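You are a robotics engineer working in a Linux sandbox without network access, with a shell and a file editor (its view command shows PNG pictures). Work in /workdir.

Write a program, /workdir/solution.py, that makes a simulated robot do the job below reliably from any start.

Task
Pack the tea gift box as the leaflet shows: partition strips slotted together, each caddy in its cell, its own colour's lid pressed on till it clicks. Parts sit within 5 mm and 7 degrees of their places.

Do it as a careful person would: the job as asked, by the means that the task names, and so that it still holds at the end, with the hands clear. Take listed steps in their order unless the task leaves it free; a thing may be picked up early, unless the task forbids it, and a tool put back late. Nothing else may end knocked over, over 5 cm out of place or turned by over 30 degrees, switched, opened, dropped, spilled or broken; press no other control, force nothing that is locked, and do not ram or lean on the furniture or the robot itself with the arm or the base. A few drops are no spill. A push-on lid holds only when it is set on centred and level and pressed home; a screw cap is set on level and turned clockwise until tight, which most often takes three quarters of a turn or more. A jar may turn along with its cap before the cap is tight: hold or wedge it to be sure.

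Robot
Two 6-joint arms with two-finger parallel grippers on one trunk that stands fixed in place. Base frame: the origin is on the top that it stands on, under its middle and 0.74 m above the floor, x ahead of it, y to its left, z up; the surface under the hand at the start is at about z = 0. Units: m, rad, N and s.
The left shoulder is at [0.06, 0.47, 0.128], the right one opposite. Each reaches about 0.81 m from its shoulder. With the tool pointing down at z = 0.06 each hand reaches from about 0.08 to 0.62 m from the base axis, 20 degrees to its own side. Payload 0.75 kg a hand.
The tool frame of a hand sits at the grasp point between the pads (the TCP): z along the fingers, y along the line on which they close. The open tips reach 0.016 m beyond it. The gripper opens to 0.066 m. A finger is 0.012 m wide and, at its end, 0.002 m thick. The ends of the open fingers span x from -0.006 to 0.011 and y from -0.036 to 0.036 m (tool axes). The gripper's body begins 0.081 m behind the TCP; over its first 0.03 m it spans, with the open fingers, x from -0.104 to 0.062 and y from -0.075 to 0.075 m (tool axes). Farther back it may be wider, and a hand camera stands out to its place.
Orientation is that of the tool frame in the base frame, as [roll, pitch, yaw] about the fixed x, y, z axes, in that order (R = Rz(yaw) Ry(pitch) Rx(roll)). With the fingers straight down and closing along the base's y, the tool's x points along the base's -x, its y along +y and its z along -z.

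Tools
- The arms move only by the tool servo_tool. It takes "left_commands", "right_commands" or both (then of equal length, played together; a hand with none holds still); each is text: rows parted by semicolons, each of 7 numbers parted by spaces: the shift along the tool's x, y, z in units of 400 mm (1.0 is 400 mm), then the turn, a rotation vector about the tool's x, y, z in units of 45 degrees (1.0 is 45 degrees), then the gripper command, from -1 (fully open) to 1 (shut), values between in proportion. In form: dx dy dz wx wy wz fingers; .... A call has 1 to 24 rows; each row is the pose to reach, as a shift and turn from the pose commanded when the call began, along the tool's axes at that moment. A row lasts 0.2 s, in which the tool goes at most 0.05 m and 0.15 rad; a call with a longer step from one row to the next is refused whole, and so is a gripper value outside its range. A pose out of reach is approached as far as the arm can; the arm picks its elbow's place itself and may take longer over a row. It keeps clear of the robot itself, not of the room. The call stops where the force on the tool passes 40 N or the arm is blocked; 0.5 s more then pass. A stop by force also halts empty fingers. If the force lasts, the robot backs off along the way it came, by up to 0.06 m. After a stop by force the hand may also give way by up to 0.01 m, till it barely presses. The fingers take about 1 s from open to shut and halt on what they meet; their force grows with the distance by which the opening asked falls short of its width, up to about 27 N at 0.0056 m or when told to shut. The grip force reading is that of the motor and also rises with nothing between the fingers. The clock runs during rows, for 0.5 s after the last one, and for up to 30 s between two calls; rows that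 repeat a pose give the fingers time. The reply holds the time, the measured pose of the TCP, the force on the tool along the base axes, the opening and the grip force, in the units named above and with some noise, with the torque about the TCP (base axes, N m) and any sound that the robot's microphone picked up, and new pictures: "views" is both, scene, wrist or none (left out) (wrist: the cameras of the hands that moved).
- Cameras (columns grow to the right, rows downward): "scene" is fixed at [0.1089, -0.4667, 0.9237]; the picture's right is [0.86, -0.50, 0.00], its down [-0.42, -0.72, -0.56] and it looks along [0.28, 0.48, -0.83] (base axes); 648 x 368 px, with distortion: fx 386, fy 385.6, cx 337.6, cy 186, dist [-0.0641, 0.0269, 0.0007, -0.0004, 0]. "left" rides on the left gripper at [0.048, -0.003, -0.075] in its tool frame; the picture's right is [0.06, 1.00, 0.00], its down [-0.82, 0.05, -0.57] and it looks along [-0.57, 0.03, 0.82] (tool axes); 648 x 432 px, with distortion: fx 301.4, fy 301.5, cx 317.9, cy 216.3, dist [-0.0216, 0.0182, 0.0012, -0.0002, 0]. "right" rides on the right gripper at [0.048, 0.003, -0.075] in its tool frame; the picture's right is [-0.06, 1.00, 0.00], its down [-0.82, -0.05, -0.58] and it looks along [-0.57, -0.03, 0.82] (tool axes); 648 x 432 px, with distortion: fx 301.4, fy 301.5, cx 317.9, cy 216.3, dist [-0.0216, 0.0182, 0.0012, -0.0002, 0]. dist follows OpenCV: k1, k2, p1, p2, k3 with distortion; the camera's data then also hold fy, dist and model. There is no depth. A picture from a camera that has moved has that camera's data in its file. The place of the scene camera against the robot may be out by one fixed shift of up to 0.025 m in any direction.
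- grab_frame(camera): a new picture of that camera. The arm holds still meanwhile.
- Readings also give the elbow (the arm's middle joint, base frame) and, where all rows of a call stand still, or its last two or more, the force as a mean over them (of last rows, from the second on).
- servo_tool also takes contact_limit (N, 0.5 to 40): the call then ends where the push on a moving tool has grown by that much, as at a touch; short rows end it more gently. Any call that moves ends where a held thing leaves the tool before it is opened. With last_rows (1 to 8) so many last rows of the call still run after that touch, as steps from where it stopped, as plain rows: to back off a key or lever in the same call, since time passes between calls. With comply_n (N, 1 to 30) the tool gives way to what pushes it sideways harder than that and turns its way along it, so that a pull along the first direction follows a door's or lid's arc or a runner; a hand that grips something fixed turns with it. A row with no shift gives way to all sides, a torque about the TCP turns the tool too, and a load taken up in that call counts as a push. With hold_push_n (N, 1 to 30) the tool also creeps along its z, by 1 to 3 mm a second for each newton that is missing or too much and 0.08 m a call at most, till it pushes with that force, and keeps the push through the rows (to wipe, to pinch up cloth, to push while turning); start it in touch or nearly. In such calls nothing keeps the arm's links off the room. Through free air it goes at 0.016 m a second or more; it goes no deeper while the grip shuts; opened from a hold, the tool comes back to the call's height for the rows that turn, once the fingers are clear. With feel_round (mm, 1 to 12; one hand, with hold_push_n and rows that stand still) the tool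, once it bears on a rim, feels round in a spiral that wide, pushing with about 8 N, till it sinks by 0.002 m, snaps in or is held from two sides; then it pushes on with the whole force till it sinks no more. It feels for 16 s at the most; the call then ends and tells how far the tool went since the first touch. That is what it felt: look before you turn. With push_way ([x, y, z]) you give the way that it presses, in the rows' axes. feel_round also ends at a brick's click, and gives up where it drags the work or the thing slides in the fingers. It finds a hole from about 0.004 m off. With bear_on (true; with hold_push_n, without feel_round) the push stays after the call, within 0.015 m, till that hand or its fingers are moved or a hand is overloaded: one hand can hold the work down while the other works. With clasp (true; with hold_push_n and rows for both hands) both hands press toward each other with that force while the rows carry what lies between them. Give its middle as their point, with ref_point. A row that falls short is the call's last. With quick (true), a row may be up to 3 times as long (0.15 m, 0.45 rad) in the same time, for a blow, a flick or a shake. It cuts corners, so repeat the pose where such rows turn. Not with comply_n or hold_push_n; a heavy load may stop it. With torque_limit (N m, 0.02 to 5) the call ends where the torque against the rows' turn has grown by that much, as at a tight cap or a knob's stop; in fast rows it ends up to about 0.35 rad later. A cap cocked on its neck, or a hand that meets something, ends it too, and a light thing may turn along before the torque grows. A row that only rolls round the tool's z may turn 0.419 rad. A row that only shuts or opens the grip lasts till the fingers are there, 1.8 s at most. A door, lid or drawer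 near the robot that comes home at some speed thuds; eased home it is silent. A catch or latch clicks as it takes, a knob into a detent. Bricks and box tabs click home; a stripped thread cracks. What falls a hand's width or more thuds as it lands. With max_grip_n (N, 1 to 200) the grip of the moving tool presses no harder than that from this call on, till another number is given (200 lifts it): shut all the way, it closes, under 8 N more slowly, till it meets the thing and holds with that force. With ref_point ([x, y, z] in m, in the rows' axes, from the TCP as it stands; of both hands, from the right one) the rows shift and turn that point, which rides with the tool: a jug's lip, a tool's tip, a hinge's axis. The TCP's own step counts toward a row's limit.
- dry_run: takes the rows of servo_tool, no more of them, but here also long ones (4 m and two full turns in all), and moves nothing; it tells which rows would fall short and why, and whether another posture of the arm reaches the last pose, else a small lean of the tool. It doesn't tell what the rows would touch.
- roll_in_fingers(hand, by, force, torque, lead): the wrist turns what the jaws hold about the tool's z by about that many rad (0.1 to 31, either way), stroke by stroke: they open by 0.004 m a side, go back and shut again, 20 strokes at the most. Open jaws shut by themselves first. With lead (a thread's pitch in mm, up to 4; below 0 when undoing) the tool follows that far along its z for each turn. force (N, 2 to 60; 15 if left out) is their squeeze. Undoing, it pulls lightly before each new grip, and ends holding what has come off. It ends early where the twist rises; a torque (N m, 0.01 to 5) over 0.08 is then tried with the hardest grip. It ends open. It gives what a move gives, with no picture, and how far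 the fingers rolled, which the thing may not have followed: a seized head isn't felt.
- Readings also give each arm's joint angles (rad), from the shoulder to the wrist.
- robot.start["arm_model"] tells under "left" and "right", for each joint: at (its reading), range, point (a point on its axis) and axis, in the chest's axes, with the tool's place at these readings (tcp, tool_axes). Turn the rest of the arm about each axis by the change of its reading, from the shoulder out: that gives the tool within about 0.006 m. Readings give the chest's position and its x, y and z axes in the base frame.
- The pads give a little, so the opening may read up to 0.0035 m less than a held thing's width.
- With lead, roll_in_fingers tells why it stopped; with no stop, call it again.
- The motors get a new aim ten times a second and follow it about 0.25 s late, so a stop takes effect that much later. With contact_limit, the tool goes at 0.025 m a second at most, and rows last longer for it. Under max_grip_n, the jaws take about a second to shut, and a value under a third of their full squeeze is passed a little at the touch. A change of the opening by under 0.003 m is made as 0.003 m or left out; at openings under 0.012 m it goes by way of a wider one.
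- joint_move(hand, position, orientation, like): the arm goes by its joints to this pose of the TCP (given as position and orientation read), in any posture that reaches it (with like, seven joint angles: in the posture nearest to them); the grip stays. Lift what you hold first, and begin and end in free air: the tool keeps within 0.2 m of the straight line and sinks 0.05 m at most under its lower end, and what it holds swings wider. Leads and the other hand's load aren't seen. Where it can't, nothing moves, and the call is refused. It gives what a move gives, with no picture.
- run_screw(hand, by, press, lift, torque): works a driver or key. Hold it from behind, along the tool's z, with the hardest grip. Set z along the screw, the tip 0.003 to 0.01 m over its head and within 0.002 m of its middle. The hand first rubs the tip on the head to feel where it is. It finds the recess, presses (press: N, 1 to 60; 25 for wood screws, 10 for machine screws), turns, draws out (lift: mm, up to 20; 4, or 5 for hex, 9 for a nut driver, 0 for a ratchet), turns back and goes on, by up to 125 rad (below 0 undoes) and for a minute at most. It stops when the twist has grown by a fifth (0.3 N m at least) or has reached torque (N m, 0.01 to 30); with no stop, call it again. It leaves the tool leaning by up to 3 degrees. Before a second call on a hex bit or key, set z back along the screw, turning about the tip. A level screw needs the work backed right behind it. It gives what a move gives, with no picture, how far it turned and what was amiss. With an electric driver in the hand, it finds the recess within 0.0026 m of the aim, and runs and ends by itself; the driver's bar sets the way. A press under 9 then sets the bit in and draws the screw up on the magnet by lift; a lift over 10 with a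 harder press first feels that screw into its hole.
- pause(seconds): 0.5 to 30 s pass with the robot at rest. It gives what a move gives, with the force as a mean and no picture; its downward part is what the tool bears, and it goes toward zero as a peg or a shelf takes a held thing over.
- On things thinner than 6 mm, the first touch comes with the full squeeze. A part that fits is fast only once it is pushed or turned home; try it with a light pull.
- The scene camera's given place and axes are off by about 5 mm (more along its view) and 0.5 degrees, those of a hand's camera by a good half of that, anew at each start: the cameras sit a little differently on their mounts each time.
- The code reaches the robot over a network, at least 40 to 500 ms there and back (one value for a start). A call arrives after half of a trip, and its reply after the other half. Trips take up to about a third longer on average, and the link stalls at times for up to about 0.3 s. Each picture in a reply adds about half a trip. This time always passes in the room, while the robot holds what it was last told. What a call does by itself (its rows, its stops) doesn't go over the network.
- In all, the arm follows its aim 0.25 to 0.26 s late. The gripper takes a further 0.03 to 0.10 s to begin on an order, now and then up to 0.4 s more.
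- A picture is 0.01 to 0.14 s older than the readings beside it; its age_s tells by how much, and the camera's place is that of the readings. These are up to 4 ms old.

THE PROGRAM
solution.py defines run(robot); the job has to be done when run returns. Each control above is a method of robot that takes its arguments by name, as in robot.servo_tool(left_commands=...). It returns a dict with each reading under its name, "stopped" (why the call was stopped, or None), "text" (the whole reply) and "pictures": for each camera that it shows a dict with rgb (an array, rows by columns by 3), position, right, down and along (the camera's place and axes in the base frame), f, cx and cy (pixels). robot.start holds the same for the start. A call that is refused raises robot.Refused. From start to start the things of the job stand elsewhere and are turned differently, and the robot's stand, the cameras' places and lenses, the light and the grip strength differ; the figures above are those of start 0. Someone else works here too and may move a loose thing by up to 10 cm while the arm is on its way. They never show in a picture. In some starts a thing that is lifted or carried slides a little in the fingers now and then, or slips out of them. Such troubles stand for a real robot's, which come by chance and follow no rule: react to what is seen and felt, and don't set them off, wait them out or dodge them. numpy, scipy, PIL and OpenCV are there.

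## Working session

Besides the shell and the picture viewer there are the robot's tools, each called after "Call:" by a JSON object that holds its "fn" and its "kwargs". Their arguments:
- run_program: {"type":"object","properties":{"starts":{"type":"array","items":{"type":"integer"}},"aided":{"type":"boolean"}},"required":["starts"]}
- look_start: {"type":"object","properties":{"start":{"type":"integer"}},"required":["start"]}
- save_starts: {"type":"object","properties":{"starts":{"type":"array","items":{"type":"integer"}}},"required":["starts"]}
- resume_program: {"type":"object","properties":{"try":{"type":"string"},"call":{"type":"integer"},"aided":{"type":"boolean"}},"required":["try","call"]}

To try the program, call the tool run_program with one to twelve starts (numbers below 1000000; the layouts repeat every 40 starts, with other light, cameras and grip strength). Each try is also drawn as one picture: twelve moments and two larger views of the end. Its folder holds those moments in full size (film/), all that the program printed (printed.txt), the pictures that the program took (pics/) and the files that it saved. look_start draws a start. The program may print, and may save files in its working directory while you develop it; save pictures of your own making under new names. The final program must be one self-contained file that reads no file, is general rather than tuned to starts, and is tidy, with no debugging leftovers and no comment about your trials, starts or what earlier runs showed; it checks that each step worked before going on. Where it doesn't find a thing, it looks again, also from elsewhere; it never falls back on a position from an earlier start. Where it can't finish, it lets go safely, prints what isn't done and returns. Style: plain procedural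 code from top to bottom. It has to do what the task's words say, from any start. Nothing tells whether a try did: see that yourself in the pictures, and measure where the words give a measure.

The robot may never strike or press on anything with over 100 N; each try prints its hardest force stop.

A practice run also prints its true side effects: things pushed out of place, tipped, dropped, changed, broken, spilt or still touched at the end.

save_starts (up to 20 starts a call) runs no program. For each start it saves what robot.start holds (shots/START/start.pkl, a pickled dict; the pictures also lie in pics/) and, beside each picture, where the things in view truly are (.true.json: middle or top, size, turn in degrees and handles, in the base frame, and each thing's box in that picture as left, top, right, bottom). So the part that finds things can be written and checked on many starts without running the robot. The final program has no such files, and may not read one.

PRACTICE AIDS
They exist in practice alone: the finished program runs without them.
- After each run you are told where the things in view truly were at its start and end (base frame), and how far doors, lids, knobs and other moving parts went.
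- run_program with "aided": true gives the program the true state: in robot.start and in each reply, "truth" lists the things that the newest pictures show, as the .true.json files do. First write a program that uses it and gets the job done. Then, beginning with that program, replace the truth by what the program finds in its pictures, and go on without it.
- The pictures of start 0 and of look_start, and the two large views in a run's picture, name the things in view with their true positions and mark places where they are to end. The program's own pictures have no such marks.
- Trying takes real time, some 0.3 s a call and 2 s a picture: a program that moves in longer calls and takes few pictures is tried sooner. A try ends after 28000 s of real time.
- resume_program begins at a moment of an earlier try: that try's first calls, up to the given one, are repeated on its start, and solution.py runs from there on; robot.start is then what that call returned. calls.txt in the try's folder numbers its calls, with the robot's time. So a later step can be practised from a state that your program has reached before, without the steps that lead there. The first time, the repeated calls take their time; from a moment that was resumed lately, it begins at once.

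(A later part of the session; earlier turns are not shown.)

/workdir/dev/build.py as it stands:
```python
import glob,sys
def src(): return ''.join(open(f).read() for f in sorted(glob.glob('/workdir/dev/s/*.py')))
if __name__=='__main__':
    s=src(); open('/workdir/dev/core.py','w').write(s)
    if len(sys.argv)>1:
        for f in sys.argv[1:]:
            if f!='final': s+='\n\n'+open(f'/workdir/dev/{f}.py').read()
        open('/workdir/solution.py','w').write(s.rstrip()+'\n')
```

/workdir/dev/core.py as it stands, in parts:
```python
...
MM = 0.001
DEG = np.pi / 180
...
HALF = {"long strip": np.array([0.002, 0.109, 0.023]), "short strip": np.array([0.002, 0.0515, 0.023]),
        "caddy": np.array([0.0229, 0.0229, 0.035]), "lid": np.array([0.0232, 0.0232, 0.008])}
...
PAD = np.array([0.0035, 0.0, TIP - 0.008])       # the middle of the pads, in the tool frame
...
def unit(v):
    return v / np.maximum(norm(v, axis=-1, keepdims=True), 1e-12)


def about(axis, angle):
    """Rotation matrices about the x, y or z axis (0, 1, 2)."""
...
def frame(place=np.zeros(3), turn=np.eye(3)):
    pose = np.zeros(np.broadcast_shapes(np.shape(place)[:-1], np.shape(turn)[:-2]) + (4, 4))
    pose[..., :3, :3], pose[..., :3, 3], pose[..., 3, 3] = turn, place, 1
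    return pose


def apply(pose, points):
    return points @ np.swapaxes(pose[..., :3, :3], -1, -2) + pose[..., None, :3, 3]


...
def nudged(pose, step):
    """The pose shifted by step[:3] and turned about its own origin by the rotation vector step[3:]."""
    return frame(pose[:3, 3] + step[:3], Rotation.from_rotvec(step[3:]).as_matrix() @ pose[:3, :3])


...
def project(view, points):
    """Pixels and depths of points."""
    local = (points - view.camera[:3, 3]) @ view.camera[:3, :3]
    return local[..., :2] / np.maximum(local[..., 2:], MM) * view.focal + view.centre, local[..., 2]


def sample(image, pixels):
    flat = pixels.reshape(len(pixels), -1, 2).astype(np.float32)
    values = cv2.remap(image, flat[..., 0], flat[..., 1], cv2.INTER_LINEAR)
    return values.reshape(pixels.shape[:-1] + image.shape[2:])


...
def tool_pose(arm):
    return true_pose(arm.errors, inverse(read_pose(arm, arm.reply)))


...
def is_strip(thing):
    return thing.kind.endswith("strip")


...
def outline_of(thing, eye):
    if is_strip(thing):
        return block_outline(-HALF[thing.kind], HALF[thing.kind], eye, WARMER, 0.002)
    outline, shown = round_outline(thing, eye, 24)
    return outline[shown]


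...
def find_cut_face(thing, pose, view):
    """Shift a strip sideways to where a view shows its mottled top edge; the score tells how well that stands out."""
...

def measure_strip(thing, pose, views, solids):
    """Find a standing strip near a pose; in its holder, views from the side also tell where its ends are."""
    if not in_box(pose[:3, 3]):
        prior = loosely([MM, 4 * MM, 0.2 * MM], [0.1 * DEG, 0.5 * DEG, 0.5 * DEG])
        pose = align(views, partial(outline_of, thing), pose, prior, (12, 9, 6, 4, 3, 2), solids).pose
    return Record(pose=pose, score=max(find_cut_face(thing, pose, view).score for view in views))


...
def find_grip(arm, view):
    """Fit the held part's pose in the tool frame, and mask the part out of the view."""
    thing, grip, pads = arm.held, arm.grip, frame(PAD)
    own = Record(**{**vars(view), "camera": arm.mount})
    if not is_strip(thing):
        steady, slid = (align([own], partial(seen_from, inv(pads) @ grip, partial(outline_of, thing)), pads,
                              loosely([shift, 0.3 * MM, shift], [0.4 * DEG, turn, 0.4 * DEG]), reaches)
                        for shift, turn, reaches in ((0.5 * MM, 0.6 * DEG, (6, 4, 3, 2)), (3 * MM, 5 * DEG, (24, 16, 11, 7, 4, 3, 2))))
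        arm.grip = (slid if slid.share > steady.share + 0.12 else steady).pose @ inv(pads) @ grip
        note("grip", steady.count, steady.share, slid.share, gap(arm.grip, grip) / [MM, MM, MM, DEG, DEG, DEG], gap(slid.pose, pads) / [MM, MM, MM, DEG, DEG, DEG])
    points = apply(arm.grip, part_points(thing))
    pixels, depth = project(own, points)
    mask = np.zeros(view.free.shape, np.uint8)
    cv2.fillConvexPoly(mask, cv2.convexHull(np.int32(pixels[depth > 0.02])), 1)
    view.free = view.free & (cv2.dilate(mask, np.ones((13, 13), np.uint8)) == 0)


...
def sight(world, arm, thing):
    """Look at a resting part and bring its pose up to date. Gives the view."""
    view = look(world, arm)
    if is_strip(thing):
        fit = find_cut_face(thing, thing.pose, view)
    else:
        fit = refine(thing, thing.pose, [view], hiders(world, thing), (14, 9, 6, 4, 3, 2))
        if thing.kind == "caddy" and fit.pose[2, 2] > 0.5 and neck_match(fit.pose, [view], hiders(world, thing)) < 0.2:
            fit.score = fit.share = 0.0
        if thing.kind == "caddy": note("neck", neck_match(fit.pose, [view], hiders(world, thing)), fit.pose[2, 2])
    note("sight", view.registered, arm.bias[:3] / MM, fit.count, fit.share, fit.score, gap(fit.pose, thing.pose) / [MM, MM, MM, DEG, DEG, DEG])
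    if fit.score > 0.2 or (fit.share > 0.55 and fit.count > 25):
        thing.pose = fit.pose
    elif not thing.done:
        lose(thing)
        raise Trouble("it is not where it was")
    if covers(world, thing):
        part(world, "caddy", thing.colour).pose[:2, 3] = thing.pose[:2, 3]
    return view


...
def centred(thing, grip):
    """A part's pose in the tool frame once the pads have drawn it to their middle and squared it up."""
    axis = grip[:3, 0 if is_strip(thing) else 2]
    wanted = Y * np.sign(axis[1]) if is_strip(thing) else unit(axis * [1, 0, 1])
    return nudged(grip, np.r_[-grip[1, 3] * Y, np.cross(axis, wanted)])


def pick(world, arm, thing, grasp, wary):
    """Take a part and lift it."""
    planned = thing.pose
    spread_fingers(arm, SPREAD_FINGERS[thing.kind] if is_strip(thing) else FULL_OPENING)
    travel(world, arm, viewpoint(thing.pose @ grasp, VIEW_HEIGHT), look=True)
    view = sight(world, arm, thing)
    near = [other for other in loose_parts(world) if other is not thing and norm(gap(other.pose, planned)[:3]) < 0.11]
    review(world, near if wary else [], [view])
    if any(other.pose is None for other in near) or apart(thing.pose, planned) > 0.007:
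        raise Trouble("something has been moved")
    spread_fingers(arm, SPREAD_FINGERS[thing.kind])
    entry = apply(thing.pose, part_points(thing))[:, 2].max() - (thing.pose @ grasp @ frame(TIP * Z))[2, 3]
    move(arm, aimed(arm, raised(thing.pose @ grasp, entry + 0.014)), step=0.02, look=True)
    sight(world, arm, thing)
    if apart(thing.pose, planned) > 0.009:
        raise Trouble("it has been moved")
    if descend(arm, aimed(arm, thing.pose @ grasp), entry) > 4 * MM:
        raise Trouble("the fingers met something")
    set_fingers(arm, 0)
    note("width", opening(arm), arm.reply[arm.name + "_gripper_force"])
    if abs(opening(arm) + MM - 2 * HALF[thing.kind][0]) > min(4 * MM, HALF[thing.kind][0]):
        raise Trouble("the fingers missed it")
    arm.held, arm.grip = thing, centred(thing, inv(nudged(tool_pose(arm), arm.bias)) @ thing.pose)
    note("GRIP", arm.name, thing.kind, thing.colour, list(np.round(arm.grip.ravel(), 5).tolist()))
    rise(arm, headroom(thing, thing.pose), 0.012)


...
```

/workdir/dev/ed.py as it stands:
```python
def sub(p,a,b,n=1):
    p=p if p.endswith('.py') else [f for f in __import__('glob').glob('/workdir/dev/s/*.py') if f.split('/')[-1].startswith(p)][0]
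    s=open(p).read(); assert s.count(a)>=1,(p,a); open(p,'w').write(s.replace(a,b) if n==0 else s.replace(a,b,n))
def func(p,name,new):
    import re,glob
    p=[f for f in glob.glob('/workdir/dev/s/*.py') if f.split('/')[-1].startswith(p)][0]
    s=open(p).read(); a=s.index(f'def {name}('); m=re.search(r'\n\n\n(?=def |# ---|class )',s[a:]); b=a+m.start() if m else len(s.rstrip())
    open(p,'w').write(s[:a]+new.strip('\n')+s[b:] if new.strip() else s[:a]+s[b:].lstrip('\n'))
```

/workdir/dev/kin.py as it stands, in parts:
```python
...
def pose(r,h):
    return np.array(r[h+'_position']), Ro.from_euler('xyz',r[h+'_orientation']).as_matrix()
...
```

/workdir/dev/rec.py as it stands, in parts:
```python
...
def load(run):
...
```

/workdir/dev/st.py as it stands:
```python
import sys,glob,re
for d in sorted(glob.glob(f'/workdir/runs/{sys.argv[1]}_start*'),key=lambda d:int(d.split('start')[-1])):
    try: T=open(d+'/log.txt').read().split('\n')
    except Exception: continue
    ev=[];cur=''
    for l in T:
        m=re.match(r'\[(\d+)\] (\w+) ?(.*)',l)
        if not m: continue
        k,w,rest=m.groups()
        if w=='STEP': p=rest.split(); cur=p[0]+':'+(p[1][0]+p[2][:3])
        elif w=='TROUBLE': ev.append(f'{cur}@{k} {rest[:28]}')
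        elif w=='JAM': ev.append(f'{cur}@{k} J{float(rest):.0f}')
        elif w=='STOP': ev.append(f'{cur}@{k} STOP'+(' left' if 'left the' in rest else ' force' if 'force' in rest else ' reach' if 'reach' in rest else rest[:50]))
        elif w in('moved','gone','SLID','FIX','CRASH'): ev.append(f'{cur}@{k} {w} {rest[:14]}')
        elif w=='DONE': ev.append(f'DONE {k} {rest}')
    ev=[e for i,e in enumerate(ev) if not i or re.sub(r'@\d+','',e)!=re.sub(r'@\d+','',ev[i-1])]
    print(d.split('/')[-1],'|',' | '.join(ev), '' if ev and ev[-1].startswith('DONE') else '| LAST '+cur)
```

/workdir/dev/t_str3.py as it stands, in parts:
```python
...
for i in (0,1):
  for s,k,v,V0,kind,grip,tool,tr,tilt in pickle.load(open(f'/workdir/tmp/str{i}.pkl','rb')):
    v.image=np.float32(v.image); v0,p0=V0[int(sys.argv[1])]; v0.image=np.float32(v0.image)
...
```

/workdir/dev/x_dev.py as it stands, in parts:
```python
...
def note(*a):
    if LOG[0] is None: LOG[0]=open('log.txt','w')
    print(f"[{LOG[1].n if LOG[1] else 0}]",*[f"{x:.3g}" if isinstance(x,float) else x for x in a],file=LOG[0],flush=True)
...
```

```bash
cd /workdir/dev; python - <<'E'
from ed import *
sub('60','''def measure_strip(''','''def mottle_along(thing, poses, view):
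    """The pattern along a strip's top edge at each of these poses; zero where one of them leaves the picture."""
    _, length, height = HALF[thing.kind]
    along = np.arange(-length - 0.008, length + 0.008, MM)
    pixels, depth = project(view, apply(poses, np.stack([0 * along, along, 0 * along + height], -1)))
    shown = np.all((pixels > 4) & (pixels < np.subtract(view.free.shape[::-1], 4)), axis=-1) & (depth > 0.02)
    light = np.log(sample(view.image, pixels).mean(-1) + 10)
    return np.clip(cv2.GaussianBlur(light, (9, 1), 1) - cv2.GaussianBlur(light, (33, 1), 4), -0.15, 0.15) * shown.all(0)


def find_droop(thing, grip, view):
    """A held strip may sink and droop about the pads: its pose in the tool frame, by the pattern it had at rest."""
    droop, slide = np.reshape(np.meshgrid(np.arange(-3, 14, 0.25), np.arange(-2, 2.1, 0.5) * MM), (2, -1, 1))
    pivots = PAD + slide * grip[:3, 1] - 0.3 * MM * np.maximum(droop, 0) * grip[:3, 2]
    grips = frame(pivots, about(1, np.sign(PAD[0] - grip[0, 3]) * droop[:, 0] * DEG)) @ frame(-PAD) @ grip
    now = mottle_along(thing, grips, view) * (thing.mottle != 0)
    match = unit(now) @ unit(thing.mottle * (now[0] != 0))
    best = np.argmax(match)
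    note("droop", droop[best, 0], slide[best, 0] / MM, match[best])
    return grips[best] if match[best] > 0.45 and droop[best, 0] > 2 else grip


def measure_strip(''')
sub('80','''    if not is_strip(thing):
        steady, slid''','''    if is_strip(thing):
        arm.grip = find_droop(thing, arm.first_grip, own)
    else:
        steady, slid''')
sub('80','''        fit = find_cut_face(thing, thing.pose, view)
''','''        fit = find_cut_face(thing, thing.pose, view)
        thing.mottle = mottle_along(thing, fit.pose[None], view)[0]
''')
sub('80','''    arm.held, arm.grip = thing, centred(thing, inv(nudged(tool_pose(arm), arm.bias)) @ thing.pose)
''','''    arm.held = thing
    arm.grip = arm.first_grip = centred(thing, inv(nudged(tool_pose(arm), arm.bias)) @ thing.pose)
''')
E
python build.py x_dev; cat > t_str4.py <<'E'
from off import *
E=[];N=[]
core.note=lambda *a:N.append(a)
for i in (0,1):
  for s,k,v,V0,kind,grip,tool,tr,tilt in pickle.load(open(f'/workdir/tmp/str{i}.pkl','rb')):
    v.image=np.float32(v.image)[...,None].repeat(3,-1); v0,p0=V0[1]; v0.image=np.float32(v0.image)[...,None].repeat(3,-1)
    t=Record(kind=kind); t.mottle=mottle_along(t,p0[None],v0)[0]
    g=find_droop(t,grip,v)
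    if g is not grip or tilt>2: print(s,k,kind[:5],np.array(N[-1][1:]),'true',tilt,'d0',((tool@grip)[:3,3]-tr)/MM,'d1',((tool@g)[:3,3]-tr)/MM)
    E.append(grip[0,3])
print(np.percentile(E,[0,50,100]))
E
python t_str4.py; grep -n "def find_grip" -A20 core.py
```

```text
026_start14 114 short [11.25 -0.5   0.28] true 4 d0 [1.14 0.69 2.48] d1 [1.14 0.69 2.48]
027_start17 44 long  [6.5  2.   0.72] true 6 d0 [ 1.15 -1.48  5.7 ] d1 [1.15 2.51 0.74]
1279:def find_grip(arm, view):
1280-    """Fit the held part's pose in the tool frame, and mask the part out of the view."""
1281-    thing, grip, pads = arm.held, arm.grip, frame(PAD)
1282-    own = Record(**{**vars(view), "camera": arm.mount})
1283-    if is_strip(thing):
1284-        arm.grip = find_droop(thing, arm.first_grip, own)
1285-    else:
1286-        steady, slid = (align([own], partial(seen_from, inv(pads) @ grip, partial(outline_of, thing)), pads,
1287-                              loosely([shift, 0.3 * MM, shift], [0.4 * DEG, turn, 0.4 * DEG]), reaches)
1288-                        for shift, turn, reaches in ((0.5 * MM, 0.6 * DEG, (6, 4, 3, 2)), (3 * MM, 5 * DEG, (24, 16, 11, 7, 4, 3, 2))))
1289-        arm.grip = (slid if slid.share > steady.share + 0.12 else steady).pose @ inv(pads) @ grip
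1290-        note("grip", steady.count, steady.share, slid.share, gap(arm.grip, grip) / [MM, MM, MM, DEG, DEG, DEG], gap(slid.pose, pads) / [MM, MM, MM, DEG, DEG, DEG])
1291-    points = apply(arm.grip, part_points(thing))
1292-    pixels, depth = project(own, points)
1293-    mask = np.zeros(view.free.shape, np.uint8)
1294-    cv2.fillConvexPoly(mask, cv2.convexHull(np.int32(pixels[depth > 0.02])), 1)
1295-    view.free = view.free & (cv2.dilate(mask, np.ones((13, 13), np.uint8)) == 0)
1296-
1297-
1298-def calibrate(world, arm):
1299-    """Take an arm's pictures of the whole table and learn its errors from them. Gives the views."""Traceback (most recent call last):
  File "/workdir/dev/t_str4.py", line 7, in <module>
    t=Record(kind=kind); t.mottle=mottle_along(t,p0[None],v0)[0]
                                  ~~~~~~~~~~~~^^^^^^^^^^^^^^^
  File "/workdir/dev/core.py", line 920, in mottle_along
    light = np.log(sample(view.image, pixels).mean(-1) + 10)
                   ~~~~~~^^^^^^^^^^^^^^^^^^^^
  File "/workdir/dev/core.py", line 216, in sample
    return values.reshape(pixels.shape[:-1] + image.shape[2:])
           ~~~~~~~~~~~~~~^^^^^^^^^^^^^^^^^^^^^^^^^^^^^^^^^^^^^
ValueError: cannot reshape array of size 234 into shape (1,234,3,3)
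```

```bash
cd /workdir/dev; python - <<'E'
from ed import *
sub('60','np.arange(-2, 2.1, 0.5) * MM','np.arange(-1, 1.1, 0.5) * MM')
sub('t_str4.py','v0.image=np.float32(v0.image)[...,None].repeat(3,-1)','v0=Record(**vars(v0)); v0.image=np.float32(v0.image)[...,None].repeat(3,-1)')
E
python build.py x_dev; python t_str4.py
```

```text
026_start14 114 short [11.25 -0.5   0.28] true 4 d0 [1.14 0.69 2.48] d1 [1.14 0.69 2.48]
027_start17 44 long  [6.75 1.   0.65] true 6 d0 [ 1.15 -1.48  5.7 ] d1 [1.16 1.59 0.55]
027_start17 54 long  [9.   1.   0.69] true 9 d0 [ 0.73 -2.53  7.21] d1 [0.7  1.38 0.44]
027_start17 63 long  [9.25 0.5  0.7 ] true 9 d0 [ 0.24 -2.45  7.52] d1 [0.23 1.   0.54]
027_start17 71 long  [9.25 0.5  0.68] true 9 d0 [ 0.75 -2.49  6.99] d1 [0.75 0.99 0.02]
027_start17 79 long  [9.  1.  0.7] true 9 d0 [ 0.82 -2.9   7.29] d1 [0.79 1.   0.5 ]
027_start17 85 long  [9.   0.5  0.71] true 10 d0 [ 0.84 -2.18  7.06] d1 [0.83 1.26 0.29]
027_start17 198 short [3.75 0.   0.67] true 4 d0 [ 0.5  -0.42  3.36] d1 [-0.64 -0.41  0.77]
/024_start4 60 short [ 8.   -0.5   0.46] true 8 d0 [1.68 0.6  5.47] d1 [-0.17  0.58 -0.11]
/024_start4 123 short [2.25 0.5  0.59] true 2 d0 [ 1.06 -0.12  1.57] d1 [ 0.89 -0.11  0.01]
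026_start17 100 short [ 4.75 -1.    0.6 ] true 4 d0 [1.39 0.51 2.73] d1 [ 0.97  0.51 -0.51]
[-0.02 -0.02 -0.01]
```

Call:
{"fn": "run_program", "kwargs": {"starts": [17,39,4,27,1006,1008,1009,1011,1019,1023,1024,1014], "aided": true}}

```text
start 17: the program ran to its end; ended at 1221 s after 715 calls; force stops 0; side effects: none; picture: runs/028_start17/film.png
truly, at the start (base frame, m): long partition strip middle [0.497, 0.0, 0.031], turned -90.0 degrees; short partition strip middle [0.234, 0.0, 0.031], turned -90.0 degrees; short partition strip middle [0.272, 0.0, 0.031], turned -90.0 degrees; short partition strip middle [0.31, 0.0, 0.031], turned -90.0 degrees; tea caddy middle [0.343, 0.282, 0.043], turned 8.0 degrees; tea caddy middle [0.292, 0.17, 0.043], turned -90.0 degrees; tea caddy middle [0.378, 0.355, 0.043], turned 111.0 degrees; tea caddy middle [0.451, 0.207, 0.043], turned 43.0 degrees; tea caddy middle [0.454, 0.347, 0.043], turned -52.0 degrees; tea caddy middle [0.372, 0.17, 0.043], turned -78.0 degrees; tea caddy middle [0.245, 0.331, 0.043], turned -91.0 degrees; tea caddy middle [0.232, 0.244, 0.043], turned 124.0 degrees; red caddy lid middle [0.372, -0.17, 0.016], turned -90.0 degrees; orange caddy lid middle [0.308, -0.232, 0.016], turned 11.0 degrees; yellow caddy lid middle [0.287, -0.391, 0.013], turned 50.0 degrees; green caddy lid middle [0.469, -0.331, 0.016], turned -62.0 degrees
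truly, at the end (base frame, m): long partition strip middle [0.4, 0.0, 0.035], turned -90.0 degrees; short partition strip middle [0.4, -0.054, 0.035], turned 180.0 degrees; short partition strip middle [0.399, 0.055, 0.035], turned 0.0 degrees; short partition strip middle [0.4, 0.0, 0.035], turned 180.0 degrees; tea caddy middle [0.426, 0.08, 0.047], turned 23.0 degrees; tea caddy middle [0.425, 0.025, 0.047], turned -75.0 degrees; tea caddy middle [0.426, -0.025, 0.047], turned 80.0 degrees; tea caddy middle [0.426, -0.081, 0.047], turned 70.0 degrees; tea caddy middle [0.373, 0.081, 0.047], turned -83.0 degrees; tea caddy middle [0.372, 0.027, 0.047], turned -139.0 degrees; tea caddy middle [0.374, -0.027, 0.047], turned -91.0 degrees; tea caddy middle [0.373, -0.081, 0.047], turned 94.0 degrees; red caddy lid middle [0.426, 0.08, 0.078], turned -29.0 degrees; orange caddy lid middle [0.426, 0.025, 0.079], turned 85.0 degrees; yellow caddy lid middle [0.426, -0.025, 0.078], turned -162.0 degrees; green caddy lid middle [0.426, -0.081, 0.078], turned -138.0 degrees
blue caddy: it slipped out of the fingers

start 39: the program ran to its end; ended at 1149 s after 741 calls; force stops 0; side effects: none; picture: runs/028_start39/film.png
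truly, at the start (base frame, m): long partition strip middle [0.497, -0.05, 0.031], turned -90.0 degrees; short partition strip middle [0.234, -0.05, 0.031], turned -90.0 degrees; short partition strip middle [0.272, -0.05, 0.031], turned -90.0 degrees; short partition strip middle [0.31, -0.05, 0.031], turned -90.0 degrees; tea caddy middle [0.372, 0.196, 0.043], turned -102.0 degrees; tea caddy middle [0.231, 0.096, 0.043], turned -7.0 degrees; tea caddy middle [0.388, 0.313, 0.043], turned -5.0 degrees; tea caddy middle [0.452, 0.12, 0.043], turned -102.0 degrees; tea caddy middle [0.475, 0.209, 0.043], turned 21.0 degrees; tea caddy middle [0.372, 0.12, 0.043], turned -78.0 degrees; tea caddy middle [0.232, 0.302, 0.043], turned -3.0 degrees; tea caddy middle [0.19, 0.191, 0.035], turned -10.0 degrees; red caddy lid middle [0.379, -0.208, 0.016], turned 14.0 degrees; orange caddy lid middle [0.265, -0.419, 0.016], turned 23.0 degrees; yellow caddy lid middle [0.131, -0.149, 0.008], turned -3.0 degrees; green caddy lid middle [0.442, -0.401, 0.016], turned 3.0 degrees
truly, at the end (base frame, m): long partition strip middle [0.401, -0.051, 0.035], turned -89.0 degrees; short partition strip middle [0.403, -0.104, 0.035], turned 180.0 degrees; short partition strip middle [0.401, 0.003, 0.035], turned 0.0 degrees; short partition strip middle [0.402, -0.05, 0.035], turned -179.0 degrees; tea caddy middle [0.427, 0.028, 0.047], turned -87.0 degrees; tea caddy middle [0.427, -0.023, 0.047], turned -22.0 degrees; tea caddy middle [0.429, -0.076, 0.047], turned -76.0 degrees; tea caddy middle [0.43, -0.132, 0.047], turned -56.0 degrees; tea caddy middle [0.372, 0.029, 0.047], turned 22.0 degrees; tea caddy middle [0.376, -0.023, 0.047], turned -67.0 degrees; tea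 caddy middle [0.374, -0.078, 0.047], turned -62.0 degrees; tea caddy middle [0.374, -0.133, 0.047], turned -8.0 degrees; red caddy lid middle [0.427, 0.028, 0.078], turned 14.0 degrees; orange caddy lid middle [0.428, -0.023, 0.079], turned 38.0 degrees; yellow caddy lid middle [0.429, -0.076, 0.078], turned -19.0 degrees; green caddy lid middle [0.43, -0.132, 0.078], turned 79.0 degrees
yellow caddy: it is not where it was

start 4: the program ran to its end; ended at 1204 s after 708 calls; force stops 0; side effects: none; picture: runs/028_start4/film.png
truly, at the start (base frame, m): long partition strip middle [0.497, 0.0, 0.031], turned -90.0 degrees; short partition strip middle [0.234, 0.0, 0.031], turned -90.0 degrees; short partition strip middle [0.272, 0.0, 0.031], turned -90.0 degrees; short partition strip middle [0.31, 0.0, 0.031], turned -90.0 degrees; tea caddy middle [0.46, 0.339, 0.043], turned -68.0 degrees; tea caddy middle [0.218, 0.154, 0.043], turned 106.0 degrees; tea caddy middle [0.461, 0.246, 0.043], turned -104.0 degrees; tea caddy middle [0.452, 0.17, 0.043], turned -102.0 degrees; tea caddy middle [0.582, 0.258, 0.023], turned 90.0 degrees; tea caddy middle [0.377, 0.198, 0.043], turned 89.0 degrees; tea caddy middle [0.242, 0.316, 0.043], turned -79.0 degrees; tea caddy middle [0.292, 0.246, 0.043], turned -90.0 degrees; red caddy lid middle [0.372, -0.17, 0.016], turned -90.0 degrees; orange caddy lid middle [0.226, -0.144, 0.016], turned -108.0 degrees; yellow caddy lid middle [0.261, -0.264, 0.016], turned -43.0 degrees; green caddy lid middle [0.485, -0.235, 0.016], turned -94.0 degrees
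truly, at the end (base frame, m): long partition strip middle [0.399, -0.002, 0.035], turned -90.0 degrees; short partition strip middle [0.4, -0.056, 0.035], turned -179.0 degrees; short partition strip middle [0.399, 0.053, 0.035], turned 0.0 degrees; short partition strip middle [0.399, -0.002, 0.035], turned 0.0 degrees; tea caddy middle [0.426, 0.08, 0.047], turned -20.0 degrees; tea caddy middle [0.426, 0.023, 0.047], turned 121.0 degrees; tea caddy middle [0.428, -0.029, 0.047], turned -135.0 degrees; tea caddy middle [0.426, -0.08, 0.047], turned -56.0 degrees; tea caddy middle [0.374, 0.078, 0.047], turned -30.0 degrees; tea caddy middle [0.373, 0.025, 0.047], turned 74.0 degrees; tea caddy middle [0.373, -0.029, 0.047], turned -120.0 degrees; tea caddy middle [0.372, -0.083, 0.047], turned -135.0 degrees; red caddy lid middle [0.426, 0.08, 0.078], turned -131.0 degrees; orange caddy lid middle [0.426, 0.023, 0.078], turned -94.0 degrees; yellow caddy lid middle [0.428, -0.029, 0.078], turned 1.0 degrees; green caddy lid middle [0.426, -0.08, 0.078], turned -65.0 degrees
red caddy: it is not where it was

start 27: the program ran to its end; ended at 980 s after 612 calls; force stops 0; side effects: none; picture: runs/028_start27/film.png
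truly, at the start (base frame, m): long partition strip middle [0.447, 0.0, 0.031], turned -90.0 degrees; short partition strip middle [0.184, 0.0, 0.031], turned -90.0 degrees; short partition strip middle [0.222, 0.0, 0.031], turned -90.0 degrees; short partition strip middle [0.26, 0.0, 0.031], turned -90.0 degrees; tea caddy middle [0.322, 0.246, 0.043], turned -102.0 degrees; tea caddy middle [0.235, 0.135, 0.043], turned 20.0 degrees; tea caddy middle [0.325, 0.399, 0.039], turned -76.0 degrees; tea caddy middle [0.437, 0.157, 0.043], turned -67.0 degrees; tea caddy middle [0.458, 0.268, 0.043], turned 106.0 degrees; tea caddy middle [0.322, 0.17, 0.043], turned -78.0 degrees; tea caddy middle [0.22, 0.266, 0.043], turned 110.0 degrees; tea caddy middle [0.108, 0.271, 0.035], turned -39.0 degrees; red caddy lid middle [0.314, -0.161, 0.016], turned -85.0 degrees; orange caddy lid middle [0.161, -0.22, 0.014], turned -148.0 degrees; yellow caddy lid middle [0.085, -0.092, 0.008], turned -73.0 degrees; green caddy lid middle [0.415, -0.242, 0.016], turned -86.0 degrees
truly, at the end (base frame, m): long partition strip middle [0.35, 0.0, 0.035], turned -90.0 degrees; short partition strip middle [0.35, -0.054, 0.035], turned 180.0 degrees; short partition strip middle [0.35, 0.054, 0.035], turned 0.0 degrees; short partition strip middle [0.35, 0.0, 0.035], turned 179.0 degrees; tea caddy middle [0.377, 0.08, 0.047], turned -162.0 degrees; tea caddy middle [0.376, 0.026, 0.047], turned 20.0 degrees; tea caddy middle [0.376, -0.029, 0.047], turned 130.0 degrees; tea caddy middle [0.377, -0.081, 0.047], turned -82.0 degrees; tea caddy middle [0.323, 0.08, 0.047], turned 89.0 degrees; tea caddy middle [0.323, 0.027, 0.047], turned 26.0 degrees; tea caddy middle [0.324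, -0.029, 0.047], turned 124.0 degrees; tea caddy middle [0.325, -0.08, 0.047], turned -39.0 degrees; red caddy lid middle [0.377, 0.08, 0.079], turned -115.0 degrees; orange caddy lid middle [0.376, 0.026, 0.078], turned 151.0 degrees; yellow caddy lid middle [0.376, -0.029, 0.078], turned -89.0 degrees; green caddy lid middle [0.377, -0.081, 0.079], turned -86.0 degrees

start 1006: the program ran to its end; ended at 1127 s after 679 calls; force stops 0; side effects: none; picture: runs/028_start1006/film.png
truly, at the start (base frame, m): long partition strip middle [0.497, -0.05, 0.031], turned -90.0 degrees; short partition strip middle [0.234, -0.05, 0.031], turned -90.0 degrees; short partition strip middle [0.272, -0.05, 0.031], turned -90.0 degrees; short partition strip middle [0.31, -0.05, 0.031], turned -90.0 degrees; tea caddy middle [0.479, 0.273, 0.043], turned -124.0 degrees; tea caddy middle [0.231, 0.11, 0.043], turned 19.0 degrees; tea caddy middle [0.329, 0.303, 0.043], turned 167.0 degrees; tea caddy middle [0.455, 0.134, 0.043], turned -4.0 degrees; tea caddy middle [0.452, 0.196, 0.043], turned -90.0 degrees; tea caddy middle [0.379, 0.104, 0.043], turned 164.0 degrees; tea caddy middle [0.223, 0.232, 0.043], turned -26.0 degrees; tea caddy middle [0.252, 0.318, 0.043], turned -24.0 degrees; red caddy lid middle [0.372, -0.22, 0.016], turned -90.0 degrees; orange caddy lid middle [0.213, -0.18, 0.015], turned -12.0 degrees; yellow caddy lid middle [0.209, -0.393, 0.014], turned -123.0 degrees; green caddy lid middle [0.522, -0.316, 0.016], turned -22.0 degrees
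truly, at the end (base frame, m): long partition strip middle [0.401, -0.052, 0.035], turned -90.0 degrees; short partition strip middle [0.4, -0.106, 0.035], turned -180.0 degrees; short partition strip middle [0.401, 0.002, 0.035], turned 0.0 degrees; short partition strip middle [0.4, -0.051, 0.035], turned -179.0 degrees; tea caddy middle [0.429, 0.029, 0.047], turned -154.0 degrees; tea caddy middle [0.428, -0.024, 0.047], turned -11.0 degrees; tea caddy middle [0.428, -0.078, 0.047], turned 92.0 degrees; tea caddy middle [0.429, -0.134, 0.047], turned -48.0 degrees; tea caddy middle [0.373, 0.027, 0.047], turned -46.0 degrees; tea caddy middle [0.373, -0.026, 0.047], turned 149.0 degrees; tea caddy middle [0.373, -0.078, 0.047], turned -86.0 degrees; tea caddy middle [0.374, -0.133, 0.047], turned -69.0 degrees; red caddy lid middle [0.429, 0.029, 0.079], turned -30.0 degrees; orange caddy lid middle [0.428, -0.024, 0.078], turned -131.0 degrees; yellow caddy lid middle [0.428, -0.078, 0.078], turned 101.0 degrees; green caddy lid middle [0.429, -0.134, 0.078], turned 9.0 degrees

start 1008: the program ran to its end; ended at 972 s after 622 calls; force stops 0; side effects: none; picture: runs/028_start1008/film.png
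truly, at the start (base frame, m): long partition strip middle [0.497, 0.05, 0.031], turned -90.0 degrees; short partition strip middle [0.234, 0.05, 0.031], turned -90.0 degrees; short partition strip middle [0.272, 0.05, 0.031], turned -90.0 degrees; short partition strip middle [0.31, 0.05, 0.031], turned -90.0 degrees; tea caddy middle [0.384, 0.312, 0.043], turned 154.0 degrees; tea caddy middle [0.168, 0.225, 0.035], turned 135.0 degrees; tea caddy middle [0.441, 0.387, 0.043], turned -99.0 degrees; tea caddy middle [0.452, 0.22, 0.043], turned -102.0 degrees; tea caddy middle [0.452, 0.296, 0.043], turned -90.0 degrees; tea caddy middle [0.372, 0.22, 0.043], turned -78.0 degrees; tea caddy middle [0.243, 0.393, 0.043], turned 54.0 degrees; tea caddy middle [0.257, 0.47, 0.035], turned 175.0 degrees; red caddy lid middle [0.368, -0.142, 0.016], turned -15.0 degrees; orange caddy lid middle [0.284, -0.081, 0.016], turned -132.0 degrees; yellow caddy lid middle [0.129, -0.105, 0.008], turned 59.0 degrees; green caddy lid middle [0.357, -0.324, 0.016], turned -1.0 degrees
truly, at the end (base frame, m): long partition strip middle [0.399, 0.05, 0.035], turned -90.0 degrees; short partition strip middle [0.399, -0.005, 0.035], turned -180.0 degrees; short partition strip middle [0.399, 0.104, 0.035], turned 0.0 degrees; short partition strip middle [0.399, 0.05, 0.035], turned 0.0 degrees; tea caddy middle [0.428, 0.13, 0.047], turned 169.0 degrees; tea caddy middle [0.425, 0.075, 0.047], turned 59.0 degrees; tea caddy middle [0.424, 0.022, 0.047], turned -144.0 degrees; tea caddy middle [0.426, -0.031, 0.047], turned -117.0 degrees; tea caddy middle [0.372, 0.131, 0.047], turned -60.0 degrees; tea caddy middle [0.372, 0.076, 0.047], turned 11.0 degrees; tea caddy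 middle [0.374, 0.023, 0.047], turned 39.0 degrees; tea caddy middle [0.372, -0.031, 0.047], turned 115.0 degrees; red caddy lid middle [0.428, 0.13, 0.078], turned 90.0 degrees; orange caddy lid middle [0.425, 0.075, 0.078], turned -163.0 degrees; yellow caddy lid middle [0.424, 0.022, 0.078], turned 58.0 degrees; green caddy lid middle [0.426, -0.031, 0.078], turned 15.0 degrees

start 1009: the program ran to its end; ended at 1164 s after 615 calls; force stops 0; side effects: none; picture: runs/028_start1009/film.png
truly, at the start (base frame, m): long partition strip middle [0.497, 0.0, 0.031], turned -90.0 degrees; short partition strip middle [0.234, 0.0, 0.031], turned -90.0 degrees; short partition strip middle [0.272, 0.0, 0.031], turned -90.0 degrees; short partition strip middle [0.31, 0.0, 0.031], turned -90.0 degrees; tea caddy middle [0.374, 0.293, 0.043], turned -12.0 degrees; tea caddy middle [0.144, 0.203, 0.035], turned 56.0 degrees; tea caddy middle [0.345, 0.375, 0.043], turned 93.0 degrees; tea caddy middle [0.452, 0.17, 0.043], turned -102.0 degrees; tea caddy middle [0.473, 0.282, 0.043], turned 8.0 degrees; tea caddy middle [0.372, 0.17, 0.043], turned -78.0 degrees; tea caddy middle [0.232, 0.428, 0.023], turned 177.0 degrees; tea caddy middle [0.238, 0.281, 0.043], turned 17.0 degrees; red caddy lid middle [0.372, -0.17, 0.016], turned -90.0 degrees; orange caddy lid middle [0.083, -0.091, 0.008], turned 110.0 degrees; yellow caddy lid middle [0.235, -0.258, 0.016], turned 5.0 degrees; green caddy lid middle [0.503, -0.257, 0.016], turned -72.0 degrees
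truly, at the end (base frame, m): long partition strip middle [0.401, 0.0, 0.035], turned -90.0 degrees; short partition strip middle [0.402, -0.055, 0.035], turned 180.0 degrees; short partition strip middle [0.402, 0.053, 0.035], turned 0.0 degrees; short partition strip middle [0.401, 0.0, 0.035], turned -179.0 degrees; tea caddy middle [0.43, 0.08, 0.047], turned 3.0 degrees; tea caddy middle [0.43, 0.025, 0.047], turned 71.0 degrees; tea caddy middle [0.428, -0.028, 0.047], turned 77.0 degrees; tea caddy middle [0.43, -0.082, 0.047], turned -57.0 degrees; tea caddy middle [0.374, 0.079, 0.047], turned -7.0 degrees; tea caddy middle [0.374, 0.024, 0.047], turned -108.0 degrees; tea caddy middle [0.374, -0.028, 0.047], turned 156.0 degrees; tea caddy middle [0.375, -0.082, 0.047], turned -13.0 degrees; red caddy lid middle [0.43, 0.08, 0.079], turned -30.0 degrees; orange caddy lid middle [0.43, 0.025, 0.079], turned 19.0 degrees; yellow caddy lid middle [0.428, -0.029, 0.079], turned 65.0 degrees; green caddy lid middle [0.43, -0.082, 0.078], turned -42.0 degrees

start 1011: the program ran to its end; ended at 1102 s after 668 calls; force stops 0; side effects: none; picture: runs/028_start1011/film.png
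truly, at the start (base frame, m): long partition strip middle [0.447, 0.0, 0.031], turned -90.0 degrees; short partition strip middle [0.184, 0.0, 0.031], turned -90.0 degrees; short partition strip middle [0.222, 0.0, 0.031], turned -90.0 degrees; short partition strip middle [0.26, 0.0, 0.031], turned -90.0 degrees; tea caddy middle [0.403, 0.291, 0.043], turned -169.0 degrees; tea caddy middle [0.195, 0.176, 0.043], turned 62.0 degrees; tea caddy middle [0.357, 0.367, 0.043], turned 46.0 degrees; tea caddy middle [0.439, 0.177, 0.043], turned -98.0 degrees; tea caddy middle [0.518, 0.297, 0.023], turned -95.0 degrees; tea caddy middle [0.322, 0.17, 0.043], turned -78.0 degrees; tea caddy middle [0.236, 0.43, 0.023], turned -180.0 degrees; tea caddy middle [0.062, 0.264, 0.035], turned 152.0 degrees; red caddy lid middle [0.322, -0.17, 0.016], turned -90.0 degrees; orange caddy lid middle [0.205, -0.337, 0.016], turned 3.0 degrees; yellow caddy lid middle [0.218, -0.223, 0.016], turned -138.0 degrees; green caddy lid middle [0.297, -0.33, 0.016], turned -171.0 degrees
truly, at the end (base frame, m): long partition strip middle [0.349, -0.001, 0.035], turned -90.0 degrees; short partition strip middle [0.348, -0.055, 0.035], turned -180.0 degrees; short partition strip middle [0.349, 0.053, 0.035], turned 1.0 degrees; short partition strip middle [0.349, -0.001, 0.035], turned -1.0 degrees; tea caddy middle [0.377, 0.079, 0.047], turned 176.0 degrees; tea caddy middle [0.376, 0.027, 0.047], turned -163.0 degrees; tea caddy middle [0.377, -0.028, 0.047], turned 16.0 degrees; tea caddy middle [0.376, -0.083, 0.047], turned -142.0 degrees; tea caddy middle [0.322, 0.08, 0.047], turned 87.0 degrees; tea caddy middle [0.322, 0.026, 0.047], turned 12.0 degrees; tea caddy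 middle [0.323, -0.029, 0.047], turned 40.0 degrees; tea caddy middle [0.322, -0.082, 0.047], turned 122.0 degrees; red caddy lid middle [0.378, 0.079, 0.079], turned -106.0 degrees; orange caddy lid middle [0.376, 0.027, 0.078], turned 48.0 degrees; yellow caddy lid middle [0.377, -0.028, 0.078], turned -168.0 degrees; green caddy lid middle [0.377, -0.083, 0.079], turned -172.0 degrees
green caddy: it is not where it was

start 1019: the program ran to its end; ended at 1100 s after 656 calls; force stops 0; side effects: none; picture: runs/028_start1019/film.png
truly, at the start (base frame, m): long partition strip middle [0.497, 0.0, 0.031], turned -90.0 degrees; short partition strip middle [0.234, 0.0, 0.031], turned -90.0 degrees; short partition strip middle [0.272, 0.0, 0.031], turned -90.0 degrees; short partition strip middle [0.31, 0.0, 0.031], turned -90.0 degrees; tea caddy middle [0.356, 0.345, 0.043], turned 137.0 degrees; tea caddy middle [0.302, 0.161, 0.043], turned -179.0 degrees; tea caddy middle [0.452, 0.326, 0.043], turned 94.0 degrees; tea caddy middle [0.452, 0.17, 0.043], turned -102.0 degrees; tea caddy middle [0.477, 0.242, 0.043], turned 3.0 degrees; tea caddy middle [0.375, 0.153, 0.043], turned 82.0 degrees; tea caddy middle [0.281, 0.424, 0.023], turned 2.0 degrees; tea caddy middle [0.165, 0.237, 0.023], turned -86.0 degrees; red caddy lid middle [0.38, -0.163, 0.016], turned 171.0 degrees; orange caddy lid middle [0.257, -0.363, 0.016], turned 93.0 degrees; yellow caddy lid middle [0.291, -0.105, 0.016], turned -173.0 degrees; green caddy lid middle [0.412, -0.246, 0.016], turned 105.0 degrees
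truly, at the end (base frame, m): long partition strip middle [0.399, -0.001, 0.035], turned -90.0 degrees; short partition strip middle [0.4, -0.054, 0.035], turned -179.0 degrees; short partition strip middle [0.398, 0.053, 0.035], turned 1.0 degrees; short partition strip middle [0.399, 0.0, 0.035], turned 1.0 degrees; tea caddy middle [0.426, 0.08, 0.047], turned 47.0 degrees; tea caddy middle [0.427, 0.028, 0.047], turned 166.0 degrees; tea caddy middle [0.426, -0.028, 0.047], turned 49.0 degrees; tea caddy middle [0.429, -0.079, 0.047], turned -42.0 degrees; tea caddy middle [0.372, 0.082, 0.047], turned -12.0 degrees; tea caddy middle [0.373, 0.025, 0.047], turned 158.0 degrees; tea caddy middle [0.371, -0.028, 0.047], turned -80.0 degrees; tea caddy middle [0.372, -0.083, 0.047], turned 125.0 degrees; red caddy lid middle [0.426, 0.08, 0.079], turned 140.0 degrees; orange caddy lid middle [0.427, 0.028, 0.079], turned 108.0 degrees; yellow caddy lid middle [0.426, -0.028, 0.078], turned 127.0 degrees; green caddy lid middle [0.429, -0.078, 0.079], turned 1.0 degrees
white lid: it is not where it was

start 1023: the program ran to its end; ended at 1047 s after 634 calls; force stops 0; side effects: none; picture: runs/028_start1023/film.png
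truly, at the start (base frame, m): long partition strip middle [0.497, -0.05, 0.031], turned -90.0 degrees; short partition strip middle [0.234, -0.05, 0.031], turned -90.0 degrees; short partition strip middle [0.272, -0.05, 0.031], turned -90.0 degrees; short partition strip middle [0.31, -0.05, 0.031], turned -90.0 degrees; tea caddy middle [0.41, 0.196, 0.043], turned 22.0 degrees; tea caddy middle [0.181, 0.128, 0.035], turned 56.0 degrees; tea caddy middle [0.405, 0.393, 0.023], turned 3.0 degrees; tea caddy middle [0.491, 0.12, 0.043], turned 29.0 degrees; tea caddy middle [0.476, 0.273, 0.043], turned 8.0 degrees; tea caddy middle [0.372, 0.12, 0.043], turned -78.0 degrees; tea caddy middle [0.251, 0.211, 0.043], turned 19.0 degrees; tea caddy middle [0.196, 0.293, 0.039], turned -86.0 degrees; red caddy lid middle [0.372, -0.22, 0.016], turned -90.0 degrees; orange caddy lid middle [0.221, -0.212, 0.016], turned -7.0 degrees; yellow caddy lid middle [0.286, -0.41, 0.016], turned 23.0 degrees; green caddy lid middle [0.523, -0.341, 0.016], turned 41.0 degrees
truly, at the end (base frame, m): long partition strip middle [0.399, -0.051, 0.035], turned -90.0 degrees; short partition strip middle [0.399, -0.105, 0.035], turned -180.0 degrees; short partition strip middle [0.398, 0.002, 0.035], turned 0.0 degrees; short partition strip middle [0.399, -0.051, 0.035], turned -180.0 degrees; tea caddy middle [0.425, 0.03, 0.047], turned 22.0 degrees; tea caddy middle [0.426, -0.026, 0.047], turned 27.0 degrees; tea caddy middle [0.425, -0.078, 0.047], turned -65.0 degrees; tea caddy middle [0.424, -0.132, 0.047], turned 89.0 degrees; tea caddy middle [0.372, 0.031, 0.047], turned 39.0 degrees; tea caddy middle [0.372, -0.025, 0.047], turned -67.0 degrees; tea caddy middle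 [0.373, -0.077, 0.047], turned -26.0 degrees; tea caddy middle [0.372, -0.132, 0.047], turned 144.0 degrees; red caddy lid middle [0.425, 0.03, 0.079], turned -30.0 degrees; orange caddy lid middle [0.427, -0.026, 0.079], turned -21.0 degrees; yellow caddy lid middle [0.425, -0.078, 0.078], turned 38.0 degrees; green caddy lid middle [0.424, -0.132, 0.078], turned 87.0 degrees
green caddy: it is not where it was
black caddy: something has been moved

start 1024: the program ran to its end; ended at 1096 s after 669 calls; force stops 0; side effects: none; picture: runs/028_start1024/film.png
truly, at the start (base frame, m): long partition strip middle [0.497, -0.05, 0.031], turned -90.0 degrees; short partition strip middle [0.234, -0.05, 0.031], turned -90.0 degrees; short partition strip middle [0.272, -0.05, 0.031], turned -90.0 degrees; short partition strip middle [0.31, -0.05, 0.031], turned -90.0 degrees; tea caddy middle [0.408, 0.267, 0.043], turned -93.0 degrees; tea caddy middle [0.26, 0.13, 0.043], turned 37.0 degrees; tea caddy middle [0.433, 0.384, 0.023], turned 177.0 degrees; tea caddy middle [0.444, 0.134, 0.043], turned 1.0 degrees; tea caddy middle [0.497, 0.207, 0.043], turned -71.0 degrees; tea caddy middle [0.372, 0.12, 0.043], turned -78.0 degrees; tea caddy middle [0.271, 0.379, 0.023], turned -178.0 degrees; tea caddy middle [0.223, 0.257, 0.043], turned 71.0 degrees; red caddy lid middle [0.372, -0.22, 0.016], turned -90.0 degrees; orange caddy lid middle [0.242, -0.413, 0.016], turned 146.0 degrees; yellow caddy lid middle [0.099, -0.194, 0.008], turned -80.0 degrees; green caddy lid middle [0.482, -0.32, 0.016], turned 34.0 degrees
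truly, at the end (base frame, m): long partition strip middle [0.401, -0.05, 0.035], turned -90.0 degrees; short partition strip middle [0.4, -0.103, 0.035], turned -179.0 degrees; short partition strip middle [0.4, 0.004, 0.035], turned 1.0 degrees; short partition strip middle [0.4, -0.05, 0.035], turned 180.0 degrees; tea caddy middle [0.429, 0.033, 0.047], turned -107.0 degrees; tea caddy middle [0.428, -0.023, 0.047], turned 37.0 degrees; tea caddy middle [0.427, -0.076, 0.047], turned -177.0 degrees; tea caddy middle [0.426, -0.128, 0.047], turned 16.0 degrees; tea caddy middle [0.376, 0.032, 0.047], turned -57.0 degrees; tea caddy middle [0.371, -0.024, 0.047], turned -108.0 degrees; tea caddy middle [0.371, -0.077, 0.047], turned 138.0 degrees; tea caddy middle [0.374, -0.131, 0.047], turned 11.0 degrees; red caddy lid middle [0.429, 0.033, 0.078], turned -44.0 degrees; orange caddy lid middle [0.428, -0.023, 0.078], turned 160.0 degrees; yellow caddy lid middle [0.427, -0.076, 0.078], turned -95.0 degrees; green caddy lid middle [0.426, -0.128, 0.078], turned 91.0 degrees

start 1014: the program ran to its end; ended at 1216 s after 706 calls; force stops 0; side effects: none; picture: runs/028_start1014/film.png
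truly, at the start (base frame, m): long partition strip middle [0.447, 0.0, 0.031], turned -90.0 degrees; short partition strip middle [0.184, 0.0, 0.031], turned -90.0 degrees; short partition strip middle [0.222, 0.0, 0.031], turned -90.0 degrees; short partition strip middle [0.26, 0.0, 0.031], turned -90.0 degrees; tea caddy middle [0.322, 0.257, 0.043], turned 95.0 degrees; tea caddy middle [0.23, 0.203, 0.043], turned -116.0 degrees; tea caddy middle [0.526, 0.253, 0.023], turned 82.0 degrees; tea caddy middle [0.402, 0.17, 0.043], turned -102.0 degrees; tea caddy middle [0.405, 0.319, 0.043], turned 60.0 degrees; tea caddy middle [0.329, 0.178, 0.043], turned 143.0 degrees; tea caddy middle [0.192, 0.431, 0.023], turned -177.0 degrees; tea caddy middle [0.102, 0.252, 0.023], turned -88.0 degrees; red caddy lid middle [0.322, -0.17, 0.016], turned -90.0 degrees; orange caddy lid middle [0.233, -0.133, 0.016], turned 54.0 degrees; yellow caddy lid middle [0.172, -0.214, 0.016], turned -155.0 degrees; green caddy lid middle [0.359, -0.269, 0.016], turned 111.0 degrees
truly, at the end (base frame, m): long partition strip middle [0.349, 0.0, 0.035], turned -89.0 degrees; short partition strip middle [0.35, -0.054, 0.035], turned 180.0 degrees; short partition strip middle [0.348, 0.053, 0.035], turned 0.0 degrees; short partition strip middle [0.349, -0.001, 0.035], turned 179.0 degrees; tea caddy middle [0.374, 0.079, 0.047], turned 20.0 degrees; tea caddy middle [0.376, 0.025, 0.047], turned -131.0 degrees; tea caddy middle [0.375, -0.029, 0.047], turned 85.0 degrees; tea caddy middle [0.377, -0.08, 0.047], turned -131.0 degrees; tea caddy middle [0.322, 0.081, 0.047], turned 61.0 degrees; tea caddy middle [0.323, 0.025, 0.047], turned -127.0 degrees; tea caddy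 middle [0.324, -0.026, 0.047], turned -37.0 degrees; tea caddy middle [0.321, -0.081, 0.047], turned 37.0 degrees; red caddy lid middle [0.374, 0.079, 0.078], turned -120.0 degrees; orange caddy lid middle [0.376, 0.025, 0.078], turned 9.0 degrees; yellow caddy lid middle [0.375, -0.029, 0.078], turned 174.0 degrees; green caddy lid middle [0.377, -0.08, 0.078], turned 171.0 degrees
```

```bash
cd /workdir/dev; python st.py 028; grep -h droop /workdir/runs/028_*/log.txt | awk '$3>2' 
```

```text
028_start4 | 4:cred@129 it is not where it was | DONE 706 t 1.2e+03 cpu 72.1 
028_start17 | 13:cblu@426 STOP left | 13:cblu@426 it slipped out of the finger | 13:cblu@431 gone caddy black 0. | DONE 713 t 1.22e+03 cpu 66.8 
028_start27 | 12:cwhi@377 J45 | DONE 610 t 977 cpu 44 
028_start39 | 6:cyel@192 it is not where it was | 11:lgre@404 J9 | DONE 739 t 1.14e+03 cpu 62.1 
028_start1006 | 7:cgre@252 J44 | 14:cpur@483 J44 | DONE 677 t 1.12e+03 cpu 63.2 
028_start1008 | DONE 620 t 968 cpu 49.1 
028_start1009 | 8:lred@274 J10 | DONE 613 t 1.16e+03 cpu 58.2 
028_start1011 | 7:cgre@199 it is not where it was | 18:lpur@612 J10 | DONE 666 t 1.1e+03 cpu 82 
028_start1014 | 8:lred@293 J10 | DONE 704 t 1.21e+03 cpu 79.9 
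028_start1019 | 16:lwhi@511 it is not where it was | DONE 654 t 1.1e+03 cpu 62.8 
028_start1023 | 7:cgre@258 it is not where it was | 15:cbla@487 something has been moved | DONE 632 t 1.04e+03 cpu 62.6 
028_start1024 | DONE 667 t 1.09e+03 cpu 69.4 
```

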